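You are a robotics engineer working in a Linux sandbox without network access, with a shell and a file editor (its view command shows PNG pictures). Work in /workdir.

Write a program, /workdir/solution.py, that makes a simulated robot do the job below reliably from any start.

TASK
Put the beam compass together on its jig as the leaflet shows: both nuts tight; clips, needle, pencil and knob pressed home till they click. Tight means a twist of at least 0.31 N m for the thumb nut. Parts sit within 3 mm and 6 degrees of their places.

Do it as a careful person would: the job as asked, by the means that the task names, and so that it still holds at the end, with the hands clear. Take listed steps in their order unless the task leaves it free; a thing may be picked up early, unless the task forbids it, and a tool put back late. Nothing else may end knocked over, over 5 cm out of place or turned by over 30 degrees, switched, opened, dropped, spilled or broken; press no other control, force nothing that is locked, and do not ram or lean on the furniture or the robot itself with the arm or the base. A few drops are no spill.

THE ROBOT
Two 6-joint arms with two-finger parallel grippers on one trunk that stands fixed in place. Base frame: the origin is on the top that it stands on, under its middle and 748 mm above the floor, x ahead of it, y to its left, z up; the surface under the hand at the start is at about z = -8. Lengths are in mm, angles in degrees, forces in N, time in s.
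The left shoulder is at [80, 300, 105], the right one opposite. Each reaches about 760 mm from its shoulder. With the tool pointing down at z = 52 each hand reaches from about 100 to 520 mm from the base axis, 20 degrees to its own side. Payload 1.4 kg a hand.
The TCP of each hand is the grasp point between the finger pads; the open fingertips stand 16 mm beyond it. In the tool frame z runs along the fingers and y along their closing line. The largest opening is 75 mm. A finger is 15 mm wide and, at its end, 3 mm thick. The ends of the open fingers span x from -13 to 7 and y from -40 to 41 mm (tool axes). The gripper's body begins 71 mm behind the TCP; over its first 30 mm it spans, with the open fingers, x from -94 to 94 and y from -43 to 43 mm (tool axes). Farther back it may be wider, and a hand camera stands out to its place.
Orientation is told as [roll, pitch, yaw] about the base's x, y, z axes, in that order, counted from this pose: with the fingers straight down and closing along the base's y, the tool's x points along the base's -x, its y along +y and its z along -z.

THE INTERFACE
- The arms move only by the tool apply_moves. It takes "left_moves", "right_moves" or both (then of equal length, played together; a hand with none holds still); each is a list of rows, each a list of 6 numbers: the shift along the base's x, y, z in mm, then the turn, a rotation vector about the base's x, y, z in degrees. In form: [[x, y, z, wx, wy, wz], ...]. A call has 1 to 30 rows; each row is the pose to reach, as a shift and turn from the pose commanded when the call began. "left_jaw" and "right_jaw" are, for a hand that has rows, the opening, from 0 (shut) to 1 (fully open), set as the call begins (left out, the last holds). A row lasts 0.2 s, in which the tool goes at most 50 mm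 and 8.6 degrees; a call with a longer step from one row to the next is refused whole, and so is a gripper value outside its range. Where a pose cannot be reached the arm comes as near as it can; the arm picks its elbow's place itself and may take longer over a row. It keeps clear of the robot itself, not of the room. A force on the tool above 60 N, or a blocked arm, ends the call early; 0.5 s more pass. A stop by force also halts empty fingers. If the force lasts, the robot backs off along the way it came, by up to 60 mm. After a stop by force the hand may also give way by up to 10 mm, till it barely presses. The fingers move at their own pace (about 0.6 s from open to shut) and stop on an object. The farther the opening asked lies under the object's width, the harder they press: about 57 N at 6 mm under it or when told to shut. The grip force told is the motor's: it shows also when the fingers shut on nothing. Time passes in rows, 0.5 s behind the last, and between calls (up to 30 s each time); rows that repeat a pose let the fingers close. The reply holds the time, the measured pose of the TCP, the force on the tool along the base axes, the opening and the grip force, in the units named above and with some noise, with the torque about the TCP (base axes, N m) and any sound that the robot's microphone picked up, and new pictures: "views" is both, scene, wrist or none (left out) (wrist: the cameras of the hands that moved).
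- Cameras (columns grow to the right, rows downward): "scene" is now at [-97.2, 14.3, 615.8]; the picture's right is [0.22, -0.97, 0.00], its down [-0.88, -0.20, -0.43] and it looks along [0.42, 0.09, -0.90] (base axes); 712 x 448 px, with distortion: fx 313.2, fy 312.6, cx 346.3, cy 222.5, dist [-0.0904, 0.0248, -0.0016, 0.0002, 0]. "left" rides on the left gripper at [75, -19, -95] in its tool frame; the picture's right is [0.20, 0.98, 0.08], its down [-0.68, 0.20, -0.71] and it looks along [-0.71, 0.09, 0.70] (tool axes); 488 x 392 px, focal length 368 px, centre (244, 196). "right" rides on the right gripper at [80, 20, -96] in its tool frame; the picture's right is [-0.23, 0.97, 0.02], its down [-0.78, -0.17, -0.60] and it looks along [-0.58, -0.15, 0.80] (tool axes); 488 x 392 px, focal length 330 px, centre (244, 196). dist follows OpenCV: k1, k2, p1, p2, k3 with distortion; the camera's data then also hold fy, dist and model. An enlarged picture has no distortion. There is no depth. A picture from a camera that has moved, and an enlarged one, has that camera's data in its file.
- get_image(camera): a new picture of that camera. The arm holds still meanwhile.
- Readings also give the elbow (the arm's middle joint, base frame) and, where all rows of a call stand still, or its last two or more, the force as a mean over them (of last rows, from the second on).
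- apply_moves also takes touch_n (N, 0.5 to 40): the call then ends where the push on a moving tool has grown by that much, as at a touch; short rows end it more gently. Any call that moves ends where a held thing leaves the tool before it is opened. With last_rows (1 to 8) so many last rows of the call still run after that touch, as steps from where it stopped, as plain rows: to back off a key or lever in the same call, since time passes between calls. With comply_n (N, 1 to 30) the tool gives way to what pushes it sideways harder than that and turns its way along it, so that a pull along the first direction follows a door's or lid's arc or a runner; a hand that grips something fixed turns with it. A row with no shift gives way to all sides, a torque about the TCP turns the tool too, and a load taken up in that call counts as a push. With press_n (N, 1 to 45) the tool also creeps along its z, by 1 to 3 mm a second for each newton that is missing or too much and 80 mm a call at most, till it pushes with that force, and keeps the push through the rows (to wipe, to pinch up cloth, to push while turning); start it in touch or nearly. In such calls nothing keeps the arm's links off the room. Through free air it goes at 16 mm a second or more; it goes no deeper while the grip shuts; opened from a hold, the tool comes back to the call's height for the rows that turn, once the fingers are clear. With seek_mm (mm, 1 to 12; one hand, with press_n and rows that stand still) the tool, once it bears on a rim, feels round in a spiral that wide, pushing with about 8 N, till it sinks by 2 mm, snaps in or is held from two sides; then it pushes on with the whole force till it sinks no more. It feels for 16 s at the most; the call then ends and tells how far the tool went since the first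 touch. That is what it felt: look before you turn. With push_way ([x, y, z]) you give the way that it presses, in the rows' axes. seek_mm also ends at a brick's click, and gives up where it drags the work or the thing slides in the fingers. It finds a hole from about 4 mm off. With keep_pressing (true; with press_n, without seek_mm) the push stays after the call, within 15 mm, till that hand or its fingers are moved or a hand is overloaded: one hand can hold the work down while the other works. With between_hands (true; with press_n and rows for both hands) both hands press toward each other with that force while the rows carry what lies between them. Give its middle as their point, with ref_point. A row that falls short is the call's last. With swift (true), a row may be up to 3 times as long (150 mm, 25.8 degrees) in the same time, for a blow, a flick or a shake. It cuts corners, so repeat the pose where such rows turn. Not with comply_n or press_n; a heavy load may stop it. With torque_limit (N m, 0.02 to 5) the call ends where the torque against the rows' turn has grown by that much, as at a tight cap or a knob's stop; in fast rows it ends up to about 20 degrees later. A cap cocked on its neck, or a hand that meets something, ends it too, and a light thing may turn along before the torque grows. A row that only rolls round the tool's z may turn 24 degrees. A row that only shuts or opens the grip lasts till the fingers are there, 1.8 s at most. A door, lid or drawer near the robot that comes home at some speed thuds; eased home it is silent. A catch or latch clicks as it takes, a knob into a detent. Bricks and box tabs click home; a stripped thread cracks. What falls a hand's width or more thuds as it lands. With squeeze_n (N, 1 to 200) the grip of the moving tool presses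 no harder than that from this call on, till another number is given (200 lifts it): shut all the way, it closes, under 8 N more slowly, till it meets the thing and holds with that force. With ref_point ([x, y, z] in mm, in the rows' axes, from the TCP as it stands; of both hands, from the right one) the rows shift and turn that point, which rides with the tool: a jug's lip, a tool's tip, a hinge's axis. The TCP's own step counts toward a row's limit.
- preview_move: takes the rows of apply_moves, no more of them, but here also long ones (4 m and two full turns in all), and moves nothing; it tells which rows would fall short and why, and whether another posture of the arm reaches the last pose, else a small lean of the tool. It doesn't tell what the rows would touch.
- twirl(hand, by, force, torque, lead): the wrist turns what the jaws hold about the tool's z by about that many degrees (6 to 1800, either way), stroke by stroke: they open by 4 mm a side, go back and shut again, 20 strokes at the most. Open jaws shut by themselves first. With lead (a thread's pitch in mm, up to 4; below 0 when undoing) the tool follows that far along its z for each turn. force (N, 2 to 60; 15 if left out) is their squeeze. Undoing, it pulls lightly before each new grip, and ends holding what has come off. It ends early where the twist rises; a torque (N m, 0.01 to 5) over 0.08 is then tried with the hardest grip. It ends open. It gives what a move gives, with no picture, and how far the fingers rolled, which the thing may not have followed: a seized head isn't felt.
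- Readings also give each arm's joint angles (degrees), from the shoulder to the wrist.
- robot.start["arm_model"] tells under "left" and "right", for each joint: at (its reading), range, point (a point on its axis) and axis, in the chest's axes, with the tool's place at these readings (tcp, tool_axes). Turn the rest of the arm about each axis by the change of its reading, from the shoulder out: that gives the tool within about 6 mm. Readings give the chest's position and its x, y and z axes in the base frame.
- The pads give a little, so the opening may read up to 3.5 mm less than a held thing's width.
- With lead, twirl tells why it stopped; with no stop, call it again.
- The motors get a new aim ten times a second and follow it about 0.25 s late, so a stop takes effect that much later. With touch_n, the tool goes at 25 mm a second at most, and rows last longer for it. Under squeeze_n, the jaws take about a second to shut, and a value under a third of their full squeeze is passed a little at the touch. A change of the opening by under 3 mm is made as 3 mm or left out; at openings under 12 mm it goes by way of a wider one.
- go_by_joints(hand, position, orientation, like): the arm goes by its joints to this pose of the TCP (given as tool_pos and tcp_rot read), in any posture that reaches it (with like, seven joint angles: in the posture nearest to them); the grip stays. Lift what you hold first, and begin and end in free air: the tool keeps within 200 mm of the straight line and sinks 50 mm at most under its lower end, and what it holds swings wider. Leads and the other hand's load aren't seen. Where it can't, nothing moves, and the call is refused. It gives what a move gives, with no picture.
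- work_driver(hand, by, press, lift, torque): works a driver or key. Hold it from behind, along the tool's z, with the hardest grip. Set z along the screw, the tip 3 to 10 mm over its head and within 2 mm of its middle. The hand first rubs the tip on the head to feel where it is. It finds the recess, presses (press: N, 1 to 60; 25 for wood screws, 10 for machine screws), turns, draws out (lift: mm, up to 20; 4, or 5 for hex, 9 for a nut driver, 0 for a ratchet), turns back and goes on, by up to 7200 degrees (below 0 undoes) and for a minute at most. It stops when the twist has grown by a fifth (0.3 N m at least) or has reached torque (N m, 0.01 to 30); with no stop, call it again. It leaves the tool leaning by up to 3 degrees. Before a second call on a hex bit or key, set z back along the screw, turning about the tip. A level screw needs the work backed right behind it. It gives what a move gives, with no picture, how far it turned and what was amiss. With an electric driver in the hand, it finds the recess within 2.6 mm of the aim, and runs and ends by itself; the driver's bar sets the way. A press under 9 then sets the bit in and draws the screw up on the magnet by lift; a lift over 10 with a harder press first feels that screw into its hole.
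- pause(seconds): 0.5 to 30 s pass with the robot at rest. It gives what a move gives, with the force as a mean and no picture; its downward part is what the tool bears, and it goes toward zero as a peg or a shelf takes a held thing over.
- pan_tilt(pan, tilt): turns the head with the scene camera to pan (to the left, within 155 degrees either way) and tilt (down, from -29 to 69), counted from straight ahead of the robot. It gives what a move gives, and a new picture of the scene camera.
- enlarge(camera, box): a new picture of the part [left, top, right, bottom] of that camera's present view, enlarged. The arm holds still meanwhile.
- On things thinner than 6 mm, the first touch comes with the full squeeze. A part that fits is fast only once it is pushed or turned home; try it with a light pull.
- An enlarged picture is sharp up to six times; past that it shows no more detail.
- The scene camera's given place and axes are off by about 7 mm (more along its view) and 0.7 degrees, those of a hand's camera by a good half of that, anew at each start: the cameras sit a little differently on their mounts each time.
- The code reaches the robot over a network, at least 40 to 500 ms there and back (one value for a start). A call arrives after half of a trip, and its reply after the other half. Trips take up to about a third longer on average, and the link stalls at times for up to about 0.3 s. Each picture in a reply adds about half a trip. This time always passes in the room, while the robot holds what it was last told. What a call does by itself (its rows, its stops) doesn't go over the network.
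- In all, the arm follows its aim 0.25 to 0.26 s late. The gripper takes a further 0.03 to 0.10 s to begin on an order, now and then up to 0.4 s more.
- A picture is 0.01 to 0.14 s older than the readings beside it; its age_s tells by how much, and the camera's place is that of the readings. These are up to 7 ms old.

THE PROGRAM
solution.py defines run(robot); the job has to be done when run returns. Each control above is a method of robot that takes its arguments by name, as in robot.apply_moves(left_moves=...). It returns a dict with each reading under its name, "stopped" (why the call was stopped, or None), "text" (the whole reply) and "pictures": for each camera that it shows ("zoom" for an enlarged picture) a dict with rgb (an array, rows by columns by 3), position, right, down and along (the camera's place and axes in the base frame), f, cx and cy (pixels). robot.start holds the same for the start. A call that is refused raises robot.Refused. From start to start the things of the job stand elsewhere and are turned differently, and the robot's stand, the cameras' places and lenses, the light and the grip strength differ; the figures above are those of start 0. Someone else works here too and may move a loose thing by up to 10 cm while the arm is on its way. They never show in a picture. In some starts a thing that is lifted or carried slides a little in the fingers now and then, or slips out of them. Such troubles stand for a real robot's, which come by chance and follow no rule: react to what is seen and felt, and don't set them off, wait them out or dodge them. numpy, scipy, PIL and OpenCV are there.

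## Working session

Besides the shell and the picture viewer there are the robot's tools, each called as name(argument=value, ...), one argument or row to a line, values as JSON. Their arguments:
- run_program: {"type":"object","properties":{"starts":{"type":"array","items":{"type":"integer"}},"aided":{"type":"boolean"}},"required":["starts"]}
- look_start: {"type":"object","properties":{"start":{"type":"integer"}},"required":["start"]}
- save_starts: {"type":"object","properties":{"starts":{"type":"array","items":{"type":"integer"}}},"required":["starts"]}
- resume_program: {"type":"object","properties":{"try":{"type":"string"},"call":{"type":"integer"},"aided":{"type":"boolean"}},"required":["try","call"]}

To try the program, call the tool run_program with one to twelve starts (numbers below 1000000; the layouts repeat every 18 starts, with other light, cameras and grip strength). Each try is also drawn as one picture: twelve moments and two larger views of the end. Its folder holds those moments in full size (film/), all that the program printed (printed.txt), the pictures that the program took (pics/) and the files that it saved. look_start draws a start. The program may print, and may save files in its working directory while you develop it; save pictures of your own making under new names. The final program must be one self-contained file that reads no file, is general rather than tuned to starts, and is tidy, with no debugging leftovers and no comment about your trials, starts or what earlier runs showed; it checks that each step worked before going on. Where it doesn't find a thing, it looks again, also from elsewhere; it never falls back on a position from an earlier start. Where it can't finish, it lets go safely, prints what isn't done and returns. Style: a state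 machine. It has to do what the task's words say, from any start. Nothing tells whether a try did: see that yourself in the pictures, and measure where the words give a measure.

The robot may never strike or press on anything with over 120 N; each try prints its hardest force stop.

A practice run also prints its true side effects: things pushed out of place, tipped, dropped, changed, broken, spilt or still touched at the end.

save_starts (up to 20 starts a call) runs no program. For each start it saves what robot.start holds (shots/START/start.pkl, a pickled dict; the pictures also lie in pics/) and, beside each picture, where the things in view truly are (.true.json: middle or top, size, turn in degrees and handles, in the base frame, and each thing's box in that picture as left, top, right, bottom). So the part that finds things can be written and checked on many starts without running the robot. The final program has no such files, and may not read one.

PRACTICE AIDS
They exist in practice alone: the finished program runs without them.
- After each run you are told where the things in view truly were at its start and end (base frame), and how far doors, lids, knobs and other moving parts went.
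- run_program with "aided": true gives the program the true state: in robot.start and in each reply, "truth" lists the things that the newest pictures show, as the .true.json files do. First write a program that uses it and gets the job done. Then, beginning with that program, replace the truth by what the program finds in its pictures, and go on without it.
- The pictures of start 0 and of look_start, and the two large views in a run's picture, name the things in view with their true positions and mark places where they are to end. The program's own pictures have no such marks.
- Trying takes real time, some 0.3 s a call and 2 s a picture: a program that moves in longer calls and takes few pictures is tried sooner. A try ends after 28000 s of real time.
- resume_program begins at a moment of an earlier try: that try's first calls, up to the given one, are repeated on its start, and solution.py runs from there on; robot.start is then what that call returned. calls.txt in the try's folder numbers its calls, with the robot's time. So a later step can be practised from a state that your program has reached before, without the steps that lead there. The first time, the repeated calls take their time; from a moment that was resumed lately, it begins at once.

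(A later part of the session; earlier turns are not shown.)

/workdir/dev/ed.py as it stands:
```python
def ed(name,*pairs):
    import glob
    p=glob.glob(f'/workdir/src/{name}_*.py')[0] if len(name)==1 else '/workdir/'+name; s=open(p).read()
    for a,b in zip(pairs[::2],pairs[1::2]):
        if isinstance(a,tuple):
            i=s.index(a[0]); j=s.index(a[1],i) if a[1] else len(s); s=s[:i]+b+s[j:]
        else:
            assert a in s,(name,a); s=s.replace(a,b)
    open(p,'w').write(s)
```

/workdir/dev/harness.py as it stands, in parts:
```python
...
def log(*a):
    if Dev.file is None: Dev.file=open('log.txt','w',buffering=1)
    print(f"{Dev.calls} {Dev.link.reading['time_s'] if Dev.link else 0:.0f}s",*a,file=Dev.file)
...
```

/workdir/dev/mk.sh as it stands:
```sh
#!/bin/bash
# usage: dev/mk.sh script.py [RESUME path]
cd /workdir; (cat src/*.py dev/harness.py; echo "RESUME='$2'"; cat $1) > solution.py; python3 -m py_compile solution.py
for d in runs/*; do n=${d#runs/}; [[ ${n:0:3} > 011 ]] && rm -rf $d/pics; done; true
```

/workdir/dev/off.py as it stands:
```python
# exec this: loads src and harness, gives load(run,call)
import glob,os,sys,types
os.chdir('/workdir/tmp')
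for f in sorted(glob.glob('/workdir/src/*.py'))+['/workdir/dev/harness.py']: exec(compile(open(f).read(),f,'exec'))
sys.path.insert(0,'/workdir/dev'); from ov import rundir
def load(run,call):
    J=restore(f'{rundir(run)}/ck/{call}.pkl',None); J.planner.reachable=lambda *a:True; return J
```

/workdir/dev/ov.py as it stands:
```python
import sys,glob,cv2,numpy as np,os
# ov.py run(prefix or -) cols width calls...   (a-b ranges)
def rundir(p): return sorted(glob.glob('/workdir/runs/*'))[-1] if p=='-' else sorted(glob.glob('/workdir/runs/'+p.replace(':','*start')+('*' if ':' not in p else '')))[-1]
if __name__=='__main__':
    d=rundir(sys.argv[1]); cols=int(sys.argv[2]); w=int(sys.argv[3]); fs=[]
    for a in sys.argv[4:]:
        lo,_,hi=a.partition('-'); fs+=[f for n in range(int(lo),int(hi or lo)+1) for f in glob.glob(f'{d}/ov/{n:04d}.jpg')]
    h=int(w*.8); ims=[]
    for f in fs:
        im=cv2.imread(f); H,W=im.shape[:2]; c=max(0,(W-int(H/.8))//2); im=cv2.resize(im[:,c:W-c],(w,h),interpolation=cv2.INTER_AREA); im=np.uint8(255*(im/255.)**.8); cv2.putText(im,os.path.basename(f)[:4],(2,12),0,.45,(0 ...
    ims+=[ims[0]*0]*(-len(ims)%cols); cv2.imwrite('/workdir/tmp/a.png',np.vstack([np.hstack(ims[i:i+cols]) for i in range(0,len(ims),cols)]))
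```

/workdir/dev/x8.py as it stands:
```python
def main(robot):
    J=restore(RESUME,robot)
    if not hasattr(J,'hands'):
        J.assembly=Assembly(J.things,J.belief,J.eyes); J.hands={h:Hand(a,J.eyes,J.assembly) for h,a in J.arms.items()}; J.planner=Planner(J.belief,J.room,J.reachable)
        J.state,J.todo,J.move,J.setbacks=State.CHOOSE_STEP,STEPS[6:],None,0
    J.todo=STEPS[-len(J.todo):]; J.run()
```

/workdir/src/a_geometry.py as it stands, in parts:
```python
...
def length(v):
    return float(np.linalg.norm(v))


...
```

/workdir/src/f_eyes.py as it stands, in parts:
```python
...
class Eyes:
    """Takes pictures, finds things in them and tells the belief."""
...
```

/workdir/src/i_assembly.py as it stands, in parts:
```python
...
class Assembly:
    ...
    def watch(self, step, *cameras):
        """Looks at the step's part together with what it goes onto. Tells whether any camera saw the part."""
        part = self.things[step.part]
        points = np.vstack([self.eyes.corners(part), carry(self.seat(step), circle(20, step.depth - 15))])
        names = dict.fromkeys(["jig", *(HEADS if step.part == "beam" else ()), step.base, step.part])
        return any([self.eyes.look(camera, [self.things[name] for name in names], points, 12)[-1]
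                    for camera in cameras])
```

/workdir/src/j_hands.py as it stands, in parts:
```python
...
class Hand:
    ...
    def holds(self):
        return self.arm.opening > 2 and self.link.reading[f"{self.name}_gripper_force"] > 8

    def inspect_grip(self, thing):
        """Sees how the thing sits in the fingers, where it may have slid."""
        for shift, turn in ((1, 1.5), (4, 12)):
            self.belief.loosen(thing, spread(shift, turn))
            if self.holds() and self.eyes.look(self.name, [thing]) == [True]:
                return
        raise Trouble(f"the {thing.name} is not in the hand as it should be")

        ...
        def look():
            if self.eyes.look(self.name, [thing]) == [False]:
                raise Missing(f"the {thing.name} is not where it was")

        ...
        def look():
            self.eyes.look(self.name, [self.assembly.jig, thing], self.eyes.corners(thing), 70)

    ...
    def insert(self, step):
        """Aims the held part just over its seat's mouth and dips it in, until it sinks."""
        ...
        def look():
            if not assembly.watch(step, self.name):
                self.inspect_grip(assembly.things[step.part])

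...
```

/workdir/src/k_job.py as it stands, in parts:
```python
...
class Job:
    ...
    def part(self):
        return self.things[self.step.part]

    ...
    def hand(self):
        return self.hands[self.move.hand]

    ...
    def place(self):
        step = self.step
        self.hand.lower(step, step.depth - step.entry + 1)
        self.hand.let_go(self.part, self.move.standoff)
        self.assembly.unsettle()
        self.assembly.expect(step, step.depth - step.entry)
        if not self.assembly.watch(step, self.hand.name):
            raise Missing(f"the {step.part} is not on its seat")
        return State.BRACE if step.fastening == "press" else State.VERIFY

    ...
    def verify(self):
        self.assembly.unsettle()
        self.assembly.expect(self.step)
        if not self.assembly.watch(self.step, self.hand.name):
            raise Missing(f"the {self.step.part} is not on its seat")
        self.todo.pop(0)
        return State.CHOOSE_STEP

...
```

```bash
cd /workdir; python3 - <<'E'
exec(open('/workdir/dev/ed.py').read())
ed('i',' Tells whether any camera saw the part."""',' Tells of the part what Eyes.observe does."""',
('        return any([',None),'''        things = [self.things[name] for name in names]
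        verdicts = [self.eyes.look(camera, things, points, 12)[-1] for camera in cameras]
        return max((verdict for verdict in verdicts if verdict is not None), default=None)
''')
ed('j','''            if not assembly.watch(step, self.name):
                self.inspect''','''            if assembly.watch(step, self.name) is False:
                self.inspect''','if not assembly.watch(step, self.name):','if assembly.watch(step, self.name) is False:',
'if self.holds() and self.eyes.look(self.name, [thing]) == [True]:','if self.holds() and self.eyes.look(self.name, [thing]) != [False]:')
ed('k','if not self.assembly.watch(step, self.hand.name):','if self.assembly.watch(step, self.hand.name, "scene") is False:','if not self.assembly.watch(self.step, self.hand.name):','if self.assembly.watch(self.step, self.hand.name, "scene") is False:')
E
grep CHECKP runs/027*/log.txt | head -5; cat > dev/lg.sh <<'E'
#!/bin/bash
# lg.sh run pattern-to-drop
d=$(python3 -c "import sys;sys.path.insert(0,'/workdir/dev');from ov import rundir;print(rundir('$1'))"); grep -Ev "${2:-xxxx}" $d/log.txt | sed 's/\. / /g; s/\.\]/]/g; s/  */ /g; s/\[ /[/g; s/ \]/]/g; s/-0\([] ]\)/0\1/g' | cut -c1-${3:-170}
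E
dev/mk.sh dev/x8.py /workdir/runs/027_start2/ck/756.pkl
```

```text
691 1090s CHECKPOINT choose_step clip 1 cpu 0
713 1121s CHECKPOINT carry clip 1 cpu 8
715 1128s CHECKPOINT set_down clip 1 cpu 8
753 1184s CHECKPOINT carry clip 1 cpu 12
756 1194s CHECKPOINT insert clip 1 cpu 12
```

resume_program(
  try="027_start2",
  call=756,
)

```text
start 2: the program ran to its end; ended at 1908 s after 475 calls; force stops 0; side effects: none; picture: runs/028_start2/film.png
truly, at the start (base frame, mm): needle head middle [406.0, 161.0, 26.0], turned 63.0 degrees; pencil head middle [336.0, 346.0, 35.0], turned -176.0 degrees; compass beam middle [323.0, -289.0, 24.0], turned 4.0 degrees; pressure pad middle [241.0, 317.0, 19.0], turned -87.0 degrees; pressure pad middle [245.0, 242.0, 19.0], turned -87.0 degrees; thumb nut middle [188.0, 335.0, 14.0], turned 152.0 degrees; end clip middle [394.0, -75.0, 6.0], turned 95.0 degrees; thumb nut middle [290.0, 226.0, 14.0], turned -145.0 degrees; end clip middle [366.0, -201.0, 15.0], turned 179.0 degrees; compass needle middle [200.0, -203.0, 65.0], turned -86.0 degrees; holder pencil middle [204.0, -253.0, 70.0], turned -86.0 degrees; wooden knob middle [172.0, -155.0, 10.0], turned 160.0 degrees; beam board middle [320.0, -242.0, 31.0], turned -86.0 degrees; head board middle [249.0, 280.0, 7.0], turned -87.0 degrees; white t-shirt middle [356.0, -543.0, 37.0], its own corners (two of the hem, then the upper outer ends) [[353.0, -481.0, 4.0], [360.0, -544.0, 4.0], [264.0, -586.0, 4.0], [432.0, -491.0, 4.0]], the middle of its top edge [356.0, -634.0, 6.0], 19% lying open; flag middle [342.0, 549.0, 17.0], its own corners [[316.0, 472.0, 4.0], [282.0, 567.0, 0.0], [284.0, 633.0, 0.0], [439.0, 520.0, 1.0]], 36%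 lying open
truly, at the end (base frame, mm): laundry tray middle [350.0, -542.0, 25.0], turned -88.0 degrees; flag middle [342.0, 549.0, 17.0], its own corners [[316.0, 472.0, 4.0], [282.0, 567.0, 0.0], [284.0, 633.0, 0.0], [439.0, 520.0, 1.0]], 36% lying open
truly, parts that move: light switch rocker turns from -7 (shut) to 7 (open) degrees: 7 at the start, 7 to 7 on the way, 7 at the end
TAKE: the right hand does not get into place
VERIFY: the pencil is not on its seat
LOCATE: the pencil was not found
crashed
```

```bash
cd /workdir; dev/lg.sh - 'see|nudge|photo|miss|CHECKP' 170
```

```text
765 1203s aim 3 0.9
766 1206s dip 8.6 7.6 [-2.2 0.3 0.7]
767 1206s INSERT clip 1 [0 0.1 5.5 -1.7 0.6 -0.8]
773 1214s PLACE clip 1 [-0.5 -0.3 1.6 -0.2 0.6 1.1]
783 1237s PLAN clip 1 right final cost 1.0 open 26 lean 23/23 cpu 0.5
793 1254s push r [0 3 -13] F [1 -1 10] [-0.2 0.2 -0.1] d [-2.1 0.5 -2 -0.1 0.4 0.1] False
794 1255s push l [0 0 -6] F [0 0 4] [-0.1 0 0] d [-0.6 0.4 -0.5 0.1 0.1 0] False
795 1256s push r [0 3 -15] F [-2 -3 12] [-0.4 0.1 -0.1] d [-0.3 0.2 -0.4 0 0.1 0] False
796 1258s push l [0 0 -9] F [0 -1 9] [0 0 0] d [-0.4 0.2 -0.3 0.1 0.1 0] False
797 1259s push r [0 3 -16] F [-2 -3 14] [-0.4 0.2 -0.1] d [-0.3 0.2 -0.4 0 0 0] False
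798 1260s push l [0 0 -12] F [0 -1 12] [0 0 0] d [-0.3 0.1 -0.7 0.1 0.1 0] False
799 1262s push r [0 4 -18] F [0 -3 15] [-0.4 0.2 -0.1] d [-0.4 0.3 -0.1 0 0 0.1] False
800 1263s push l [0 0 -15] F [2 0 16] [0 0.2 0] d [-0.3 0.4 -0.5 0.1 0 0] False
801 1264s push r [0 4 -19] F [0 -2 16] [-0.5 0.1 -0.1] d [-0.3 0.2 -0.3 0.1 0.1 0] False
802 1266s push l [0 0 -18] F [-1 1 16] [-0.1 0 0] d [-1 0.4 -0.4 0.1 0.2 -0.1] False
803 1267s push r [0 4 -21] F [-2 -5 17] [-0.4 0.2 -0.1] d [-0.2 0.1 -0.3 0 0.1 0] False
804 1268s CALL apply_moves {'swift': False} heard: snap
804 1268s push l [0 0 -21] F [0 0 20] [-0.2 0 0] d [-0.9 0.6 -1.7 0.2 0.3 0] True
805 1270s push l [0 0 0] F [0 2 3] [0 0 0] d [2.2 -1.5 2.5 -0.4 -0.6 0] False
806 1271s push r [0 0 0] F [3 2 5] [-0.4 0.1 0] d [1.2 0.6 3.6 0.2 -0.4 0] False
810 1279s PLAN clip 1 left final cost 1.1 open 36 lean 22/22 cpu 0.5
812 1279s VERIFY clip 1 [-1 0.2 -0.5 0.3 1.7 0.1]
822 1294s PLAN clip 2 right final cost 21.6 open 36 lean 18/67 cpu 1.8
826 1294s PLAN clip 2 right final cost 14.5 open 36 lean 25/60 cpu 0.3
843 1328s aim 6 6.0
843 1328s TROUBLE take the right hand does not get into place
854 1346s PLAN clip 2 right final cost 23.6 open 36 lean 15/68 cpu 1.3
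856 1346s PLAN clip 2 right stop cost 27.1 open 36 lean 1/7 cpu 2.5
868 1364s PLAN clip 2 right stop cost 20.2 open 0 lean 8/6 cpu 0.6
874 1376s dip 6.2 5.3 [-0.9 -0.1 1.5]
886 1387s PLAN clip 2 right final cost 15.6 open 36 lean 53/37 cpu 0.8
890 1387s PLAN clip 2 right final cost 15.4 open 36 lean 38/52 cpu 0.6
908 1410s aim 6 1.7
912 1414s PLAN clip 2 right final cost 8.9 open 0 lean 39/51 cpu 0.0
924 1432s aim 3 0.7
925 1435s dip 9.6 10.3 [-2.9 0.1 -0.7]
926 1435s INSERT clip 2 [-0.1 -0.5 3.7 -1.8 -0.8 1.4]
932 1443s PLACE clip 2 [0.4 -0.5 1.6 0.2 -0.2 -0.4]
950 1473s PLAN clip 2 left final cost 1.0 open 26 lean 23/22 cpu 0.6
962 1493s push l [0 -3 -13] F [0 1 11] [0.1 0.1 0] d [-1.4 -0.3 -1.4 0 0.3 -0.2] False
963 1494s push r [0 0 -6] F [0 0 3] [0.1 0 0] d [-0.8 -0.4 -1 -0.1 0.2 0] False
964 1495s push l [0 -3 -14] F [0 2 13] [0.3 0.2 0] d [-0.3 -0.2 -0.4 0 0.1 0] False
965 1497s push r [0 0 -9] F [2 1 8] [0 0.1 0] d [-0.4 -0.3 -0.5 -0.1 0 0] False
966 1498s push l [0 -3 -16] F [0 2 14] [0.4 0.2 0.1] d [-0.1 -0.3 -0.1 0 0 -0.1] False
967 1499s push r [0 0 -12] F [-1 0 10] [0 0.1 0] d [-0.5 -0.4 -0.8 -0.1 0.1 0] False
968 1501s push l [0 -4 -17] F [0 2 15] [0.3 0.1 0] d [-0.1 -0.1 -0.2 0 0 0] False
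969 1502s push r [0 0 -15] F [1 0 14] [0 0.2 0] d [-0.4 -0.3 -0.5 -0.1 0.1 0] False
970 1503s push l [0 -4 -19] F [1 3 17] [0.4 0.1 0] d [-0.3 -0.1 -0.2 -0.1 0.1 0.1] False
971 1505s push r [0 0 -18] F [-1 0 15] [0 0.2 0] d [-0.6 -0.5 -1 -0.2 0.2 0] False
972 1506s push l [0 -4 -20] F [-1 3 18] [0.4 0.2 0.1] d [-0.1 0 -0.2 0 0 0] False
973 1507s CALL apply_moves {'swift': False} heard: snap
973 1507s push r [0 0 -21] F [1 0 20] [0 0.2 0] d [-1.2 -0.5 -1.9 -0.2 0.2 0.1] True
974 1509s push r [0 0 0] F [1 0 4] [0.1 0 0] d [3 2.5 3.7 0.6 -0.8 0] False
975 1510s push l [0 0 0] F [-1 2 4] [0.1 0.1 0] d [1 -0.9 2 -0.3 -0.3 0] False
979 1518s PLAN clip 2 right final cost 1.1 open 36 lean 22/22 cpu 0.6
981 1518s VERIFY clip 2 [0.7 0 0.4 0.7 -0.6 -0.6]
989 1531s PLAN needle right final cost 4.4 open 32 lean 22/22 cpu 0.5
991 1531s PLAN needle right final cost 4.4 open 32 lean 23/22 cpu 0.3
1003 1553s PLAN needle right final cost 4.6 open 0 lean 22/20 cpu 0.1
1028 1588s aim 10 0.8
1029 1591s dip 8.7 7.0 [-2.6 -3.1 -0.7]
1030 1591s INSERT needle [2.1 -0.7 48.8 -0.3 -0.2 0]
1036 1603s PLACE needle [0.1 0.4 1.4 0.4 0 0]
1047 1623s PLAN needle right final cost 4.5 open 26 lean 30/30 cpu 0.6
1058 1646s push r [2 4 -13] F [-1 -3 10] [-0.2 0.2 0] d [-1 -0.2 -2.5 -0.2 0.3 0.1] False
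1059 1647s CALL apply_moves {'swift': False} heard: snap
1059 1647s push l [0 0 -6] F [1 0 4] [-0.1 -0.2 0] d [-1.4 -0.1 -2.6 0.1 0.7 -0.1] True
1060 1649s push l [0 0 0] F [1 1 0] [0 0 0] d [1 0.2 1.1 0.1 -0.4 0.1] False
1061 1650s push r [0 0 0] F [1 0 6] [-0.3 0.1 0] d [0.7 0.8 2 0.2 -0.2 0] False
1065 1659s PLAN needle left final cost 3.7 open 32 lean 30/30 cpu 1.2
1067 1659s VERIFY needle [0.7 -0.5 0.1 -0.3 -0.3 0]
1076 1679s PLAN pencil right final cost 2.8 open 32 lean 22/22 cpu 0.4
1078 1679s PLAN pencil right final cost 2.8 open 32 lean 22/22 cpu 0.2
1090 1699s PLAN pencil right final cost 1.6 open 0 lean 22/23 cpu 0.1
1099 1711s aim 2 0.3
1100 1714s dip 9.7 8.3 [-1 -3 -1.2]
1101 1714s INSERT pencil [0.7 -0.2 48 -0.7 -1 0]
1107 1725s PLACE pencil [-0.2 1.6 2.7 3.8 0.1 0]
1117 1749s PLAN pencil left final cost 4.7 open 26 lean 30/30 cpu 0.7
1128 1773s push l [2 -4 -13] F [-1 3 11] [0 0.2 0] d [-0.5 0.2 -1.6 0.2 0.2 0] False
1129 1775s push r [0 0 -6] F [1 -1 3] [0 -0.1 0] d [-1.9 1.9 -2.2 0.4 0.6 0.3] False
1130 1776s push l [3 -4 -14] F [-4 7 12] [-0.1 0.2 0] d [0.2 0.2 -0.4 0.1 0 0] False
1131 1778s push r [0 0 -9] F [-1 -1 8] [0 -0.2 -0.1] d [-0.8 0.2 -1.2 0.1 0.3 0.2] False
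1132 1779s push l [4 -4 -16] F [-3 6 14] [-0.1 0.2 -0.1] d [0.4 0.1 -0.4 0.1 -0.1 0] False
1133 1780s push r [0 0 -12] F [-1 -2 11] [-0.1 -0.1 0] d [-0.7 0 -1.1 0.1 0.3 0.1] False
1134 1782s push l [5 -5 -17] F [-5 6 14] [-0.3 0.2 0] d [0.3 0.2 -0.2 0.1 -0.1 -0.1] False
1135 1783s push r [0 0 -15] F [0 0 14] [-0.1 -0.2 0] d [-0.6 0.5 -0.8 0.1 0.2 0.1] False
1136 1785s push l [6 -5 -19] F [-3 6 17] [-0.3 0.3 -0.2] d [0.2 0 -0.2 0 -0.1 -0.2] False
1137 1786s push r [0 0 -18] F [-1 -1 16] [-0.1 -0.3 -0.1] d [-1 0.6 -3 -0.2 0.4 0.1] False
1138 1788s push l [7 -5 -20] F [-5 7 18] [-0.4 0.2 -0.2] d [0.4 0.3 -0.4 0.1 0 0] False
1139 1789s push r [0 0 -21] F [-1 -1 19] [-0.2 -0.3 -0.1] d [-1.2 -0.5 -3.5 -0.2 0.3 0.2] False
1140 1790s push l [7 -5 -22] F [-6 7 19] [-0.4 0.2 -0.2] d [0 0 -0.6 0.1 0 -0.1] False
1141 1792s CALL apply_moves {'swift': False} heard: snap
1141 1792s push r [0 0 -24] F [-4 0 26] [-0.2 -0.5 -0.2] d [-1.2 0.8 -1.9 0.2 0.3 0.2] True
1142 1795s push r [0 0 0] F [0 1 6] [-0.3 0.2 0] d [5.6 -0.4 11.7 -0.1 -2.4 -0.5] False
1143 1796s push l [0 0 0] F [-2 1 3] [0.3 0 0] d [0.5 -1.1 2.9 -0.4 -0.2 -0.1] False
1147 1806s PLAN pencil right final cost 3.1 open 32 lean 33/34 cpu 1.4
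1149 1806s TROUBLE verify the pencil is not on its seat
1188 1846s TROUBLE locate the pencil was not found
1230 1905s TROUBLE locate the pencil was not found
1230 1905s Traceback (most recent call last):
 File "solution.py", line 2179, in g
 File "solution.py", line 2003, in locate
<run_path>.Trouble: the pencil was not found

During handling of the above exception, another exception occurred:

Traceback (most recent call last):
 File "solution.py", line 2162, in run
 File "solution.py", line 2214, in main
 File "solution.py", line 1982, in run
 File "solution.py", line 2182, in g
RuntimeError: too many

1230 1905s END cpu 30
```

```bash
cd /workdir; python3 dev/ov.py 028 5 250 826 843 1036 1056 1066 1067 1101 1103 1106 1107 1122 1126 1148 1149 1153-1156; dev/lg.sh - xx 150 | awk '($1>=826&&$1<=843)||($1>=1148&&$1<=1156)'; ls runs/028*/film
```

```text
826 1294s PLAN clip 2 right final cost 14.5 open 36 lean 25/60 cpu 0.3
829 1299s see right jig True [0.91 e0.95 c0.96 sh0.08 su7] d 2.2mm 0.4deg
830 1299s see right clip 2 True [0.72 e0.74 c1.00 sh1.00 su6] d 1.6mm 0.1deg
832 1302s see right clip 2 True [0.49 e0.55 c0.99 sh1.00 su22] [0.75 e0.76 c0.99 sh1.00 su2] d 2.3mm 6.4deg
832 1302s miss [0.74 2.75 -0.61 5.47 -2.66 2.16] F [2.8 4.6 1.9]
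834 1307s see right clip 2 True [0.33 e0.53 c0.97 sh1.00 su63] [0.68 e0.70 c0.98 sh1.00 su4] d 5.6mm 4.7deg
834 1307s miss [2.16 7.19 0.11 4.61 -4.29 0.6] F [2.9 2.3 -1]
836 1312s see right clip 2 True [0.31 e0.34 c0.85 sh1.00 su3] [0.60 e0.64 c0.86 sh1.00 su3] d 4.1mm 6.1deg
836 1312s miss [-2.57 -1.31 2.72 4.76 -2.28 4.55] F [2.1 2.7 0.2]
838 1315s see right clip 2 True [0.26 e0.28 c0.84 sh1.00 su2] [0.77 e0.82 c1.00 sh1.00 su15] d 3.5mm 22.1deg
838 1315s miss [-2.92 -2.5 0.7 -15.1 11.95 -9.48] F [0.5 0.1 -0.5]
841 1324s see right clip 2 True [0.64 e0.72 c0.96 sh1.00 su22] [0.71 e0.73 c0.95 sh1.00 su2] d 4.0mm 0.2deg
841 1324s miss [-5.78 -9.46 2.57 -2.19 3.24 -0.33] F [-1.1 -1.1 0.6]
843 1328s see right clip 2 True [0.56 e0.74 c0.97 sh1.00 su55] [0.75 e0.76 c1.00 sh1.00 su4] d 5.4mm 6.4deg
843 1328s miss [11.9 7.15 -3.64 1.88 3.18 1.64] F [1.3 2.4 0.2]
843 1328s aim 6 6.0
843 1328s TROUBLE take the right hand does not get into place
843 1328s CHECKPOINT recover clip 2 cpu 6
1148 1806s see right jig True [0.78 e0.82 c0.91 sh0.07 su3] d 0.9mm 0.2deg
1148 1806s see right pencil head None [0.42 e0.53 c0.72 sh0.29 su16] [0.53 e0.59 c0.77 sh0.28 su1] d 0.0mm 0.0deg
1148 1806s see right pencil False [0.12 e0.17 c0.62 sh0.85 su7] [0.14 e0.23 c0.35 sh0.95 su8] d 0.0mm 0.0deg
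1149 1806s see scene jig None d 0.0mm 0.0deg
1149 1806s see scene pencil head None d 0.0mm 0.0deg
1149 1806s see scene pencil None d 0.0mm 0.0deg
1149 1806s TROUBLE verify the pencil is not on its seat
1149 1806s CHECKPOINT recover pencil cpu 26
1153 1820s see scene pencil False [0.36 e0.55 c0.40 sh0.75 su18] [0.54 e0.73 c0.43 sh0.73 su7] d 0.0mm 0.0deg
00_1090s.png
01_1275s.png
02_1419s.png
03_1659s.png
04_1832s.png
05_1841s.png
06_1846s.png
07_1876s.png
08_1884s.png
09_1894s.png
10_1902s.png
11_1908s.png
```

View /workdir/tmp/a.png

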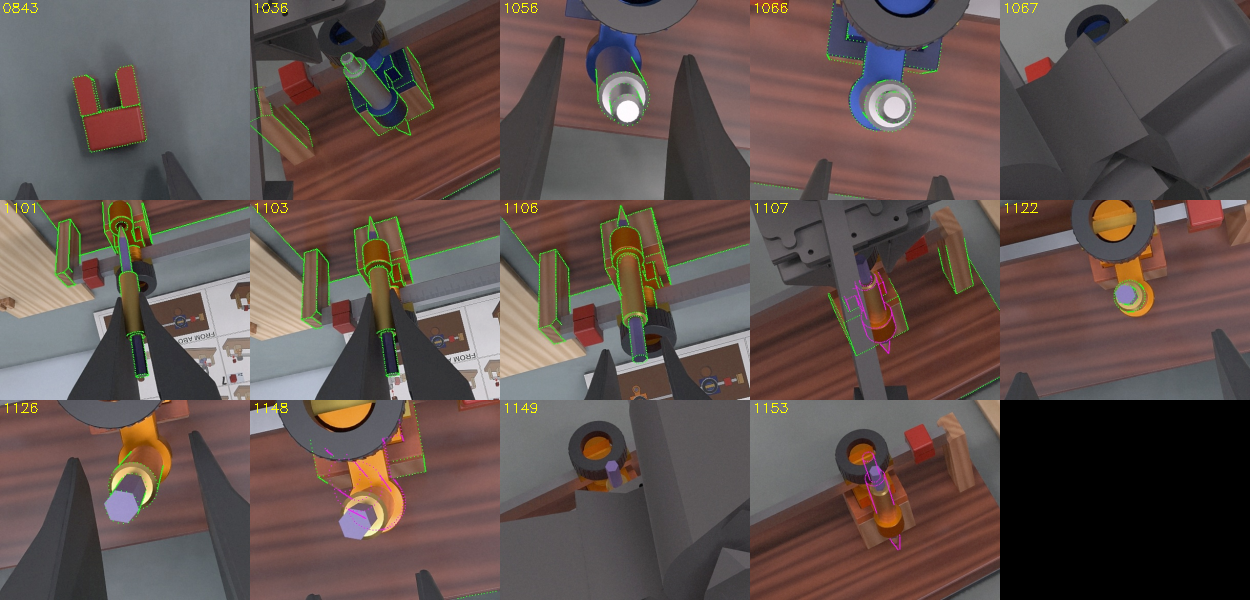

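```bash
cd /workdir; cat > exp/t.py <<'E'
import pickle,glob,sys,numpy as np
sys.path.insert(0,'/workdir/tools'); from truths import load
for L in range(18):
    g=glob.glob(f'/workdir/runs/01[01]_start{108+L}'); T=(pickle.load(open(g[0]+'/meta.pkl','rb'))[0] if g else [])+load(L)
    get=lambda n:[t for t in T if t['name']==n]
    out=[]
    for ref,names in(('beam board',('compass needle','holder pencil','compass beam')),('head board',('pressure pad',))):
        b=get(ref)[0]; a=np.radians(b['yaw']); R=np.array([[np.cos(a),np.sin(a),0],[-np.sin(a),np.cos(a),0],[0,0,1]])
        for n in names:
            for t in get(n)[:1+(n=='pressure pad')]:
                out.append(f"{n.split()[1][:3]} {np.int32(np.round(R@(np.array(t['centre'])-b['centre']))).tolist()} t{t['tilt']}".replace(', ',','))
    j=get('compass jig'); h=get('head board')[0]
    if j: j=j[0]; a=np.radians(j['yaw']); R=np.array([[np.cos(a),np.sin(a),0],[-np.sin(a),np.cos(a),0],[0,0,1]]); out.append(f"hb {np.int32(R@(np.array(h['centre'])-j['centre']))[:2].tolist()} y{h['yaw']-j['yaw']:.0f} {[round(v/j['size'][0]*299.6) for v in h['size']]}".replace(', ',','))
    print(L,' '.join(out))
m=pickle.load(open(g[0]+'/meta.pkl','rb'))[1]; import collections; print(collections.Counter(x[1] for x in m))
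E
python3 exp/t.py
```

```text
0 nee [-49,-124,35] t0 pen [18,-120,40] t2 bea [50,0,-8] t0 pad [-35,-6,13] t0 pad [35,-5,13] t0
1 nee [-48,-119,34] t0 pen [3,-120,39] t0 bea [48,0,-8] t0 pad [36,-6,13] t0 pad [-35,-6,13] t0
2 nee [-47,-117,34] t0 pen [3,-116,39] t0 bea [47,0,-7] t0 pad [-37,-6,12] t0 pad [38,-6,12] t0
3 nee [-45,-113,33] t0 pen [3,-114,38] t0 bea [-92,-31,-23] t99 pad [-38,-5,13] t0 pad [38,-6,13] t0
4 nee [-45,-114,32] t0 pen [2,-114,37] t0 bea [46,-1,-8] t0 pad [-38,-6,12] t0 pad [38,-5,12] t0
5 nee [-51,-127,30] t4 pen [14,-102,37] t2 bea [46,0,-7] t0 pad [-40,-7,12] t0 pad [40,-6,12] t0
6 nee [-34,-131,35] t3 pen [4,-124,41] t0 bea [51,0,-8] t0 pad [-33,-10,13] t0 pad [41,-6,13] t0 hb [-269,25] y1 [154,189,17]
7 nee [-58,-110,32] t2 pen [3,-112,37] t0 bea [45,-1,-7] t0 pad [-38,-6,12] t0 pad [38,-7,12] t0 hb [-272,30] y13 [155,237,17]
8 nee [-47,-124,36] t0 pen [5,-123,41] t0 bea [50,1,-8] t0 pad [-36,-6,12] t0 pad [37,-5,12] t0Traceback (most recent call last):
  File "/workdir/exp/t.py", line 8, in <module>
    b=get(ref)[0]; a=np.radians(b['yaw']); R=np.array([[np.cos(a),np.sin(a),0],[-np.sin(a),np.cos(a),0],[0,0,1]])
      ~~~~~~~~^^^
IndexError: list index out of range
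```

```bash
cd /workdir; cat > exp/t.py <<'E'
exec(open('/workdir/dev/off.py').read())
sys.path.insert(0,'/workdir/tools'); from truths import load
ims=[]
for L in (0,3,5,7,10,12,17,14):
    d=glob.glob(f'/workdir/runs/01[01]_start{108+L}')[0]; T,meta,_=pickle.load(open(d+'/meta.pkl','rb')); T=T+load(L)
    c=np.array([t for t in T if t['name']=='beam board'][0]['centre'])
    k=min((i for i in range(len(meta)) if meta[i][1]==170),key=lambda i:length(c-meta[i][0])); im=cv2.imread(f'{d}/m/{k}.png'); ims.append(cv2.resize(im[:,76:-76],(400,320),interpolation=cv2.INTER_AREA))
import collections; print(collections.Counter(x[1] for x in meta))
cv2.imwrite('/workdir/tmp/a.png',np.vstack([np.hstack(ims[:4]),np.hstack(ims[4:])]))
E
python3 exp/t.py; cat exp/e7.py | head -30
```

```text
Counter({40: 77, 170: 14, 280: 14})
def run(robot):
    R=Rec(robot); out=[]; LIM[3,1]=20
    try:
        h='left'; G=P([330,230,130],[0,-8,-20]); R.cmd={}
        rpy=Rot.from_matrix(G[:3,:3]@D).as_euler('xyz',degrees=True)
        r=R.call('go_by_joints',hand=h,position=[float(v) for v in G[:3,3]],orientation=[float(v) for v in rpy])
        def sync():
            r=R.r; t=r['time_s']; R.cmd[h]=pose(r,h)
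            r2=R.call('go_by_joints',hand=h,position=r[h+'_tool_pos'],orientation=r[h+'_tcp_rot'],like=r[h+'_joint angles'])
            print('sync',round(r2['time_s']-t,1),np.round(np.subtract(r2[h+'_joint angles'],r[h+'_joint angles']),1))
        def send(Q):
            C=R.cmd[h]; Ms=[fk(h,q) for q in Q]; R.cmd[h]=Ms[-1]
            return R.call('apply_moves',left_moves=[[float(v) for v in np.r_[M[:3,3]-C[:3,3],logR(M[:3,:3]@C[:3,:3].T)]] for M in Ms])
        for j in range(6):
            sync(); q0=ik(h,R.cmd[h]); ref=None
            for a in np.r_[np.arange(0,1.7,.2),np.arange(1.8,-1.7,-.2),np.arange(-1.8,1.9,.2)]*(0.7 if j==0 else 1):
                r=send([q0+a*np.eye(6)[j]]*2)
                p=robot.enlarge(camera=h,box=[124,0,364,193])['pictures']['zoom']; g=cv2.cvtColor(p['rgb'],cv2.COLOR_RGB2GRAY)
                if ref is None: ref=g; pts=cv2.goodFeaturesToTrack(g,80,.02,10)
                n,ok,_=cv2.calcOpticalFlowPyrLK(ref,g,pts,None,maxLevel=4,winSize=(31,31)); A,_=cv2.estimateAffinePartial2D(pts[ok>0],n[ok>0])
                out.append((j,a,r[h+'_joint angles'],r[h+'_wrist_force'],r[h+'_moment'],A@[244,196,1]-[244,196])); R.log=[]
    finally:
        pickle.dump(out,open('hyst.pkl','wb'))
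        robot.pan_tilt(pan=150,tilt=-20)
```

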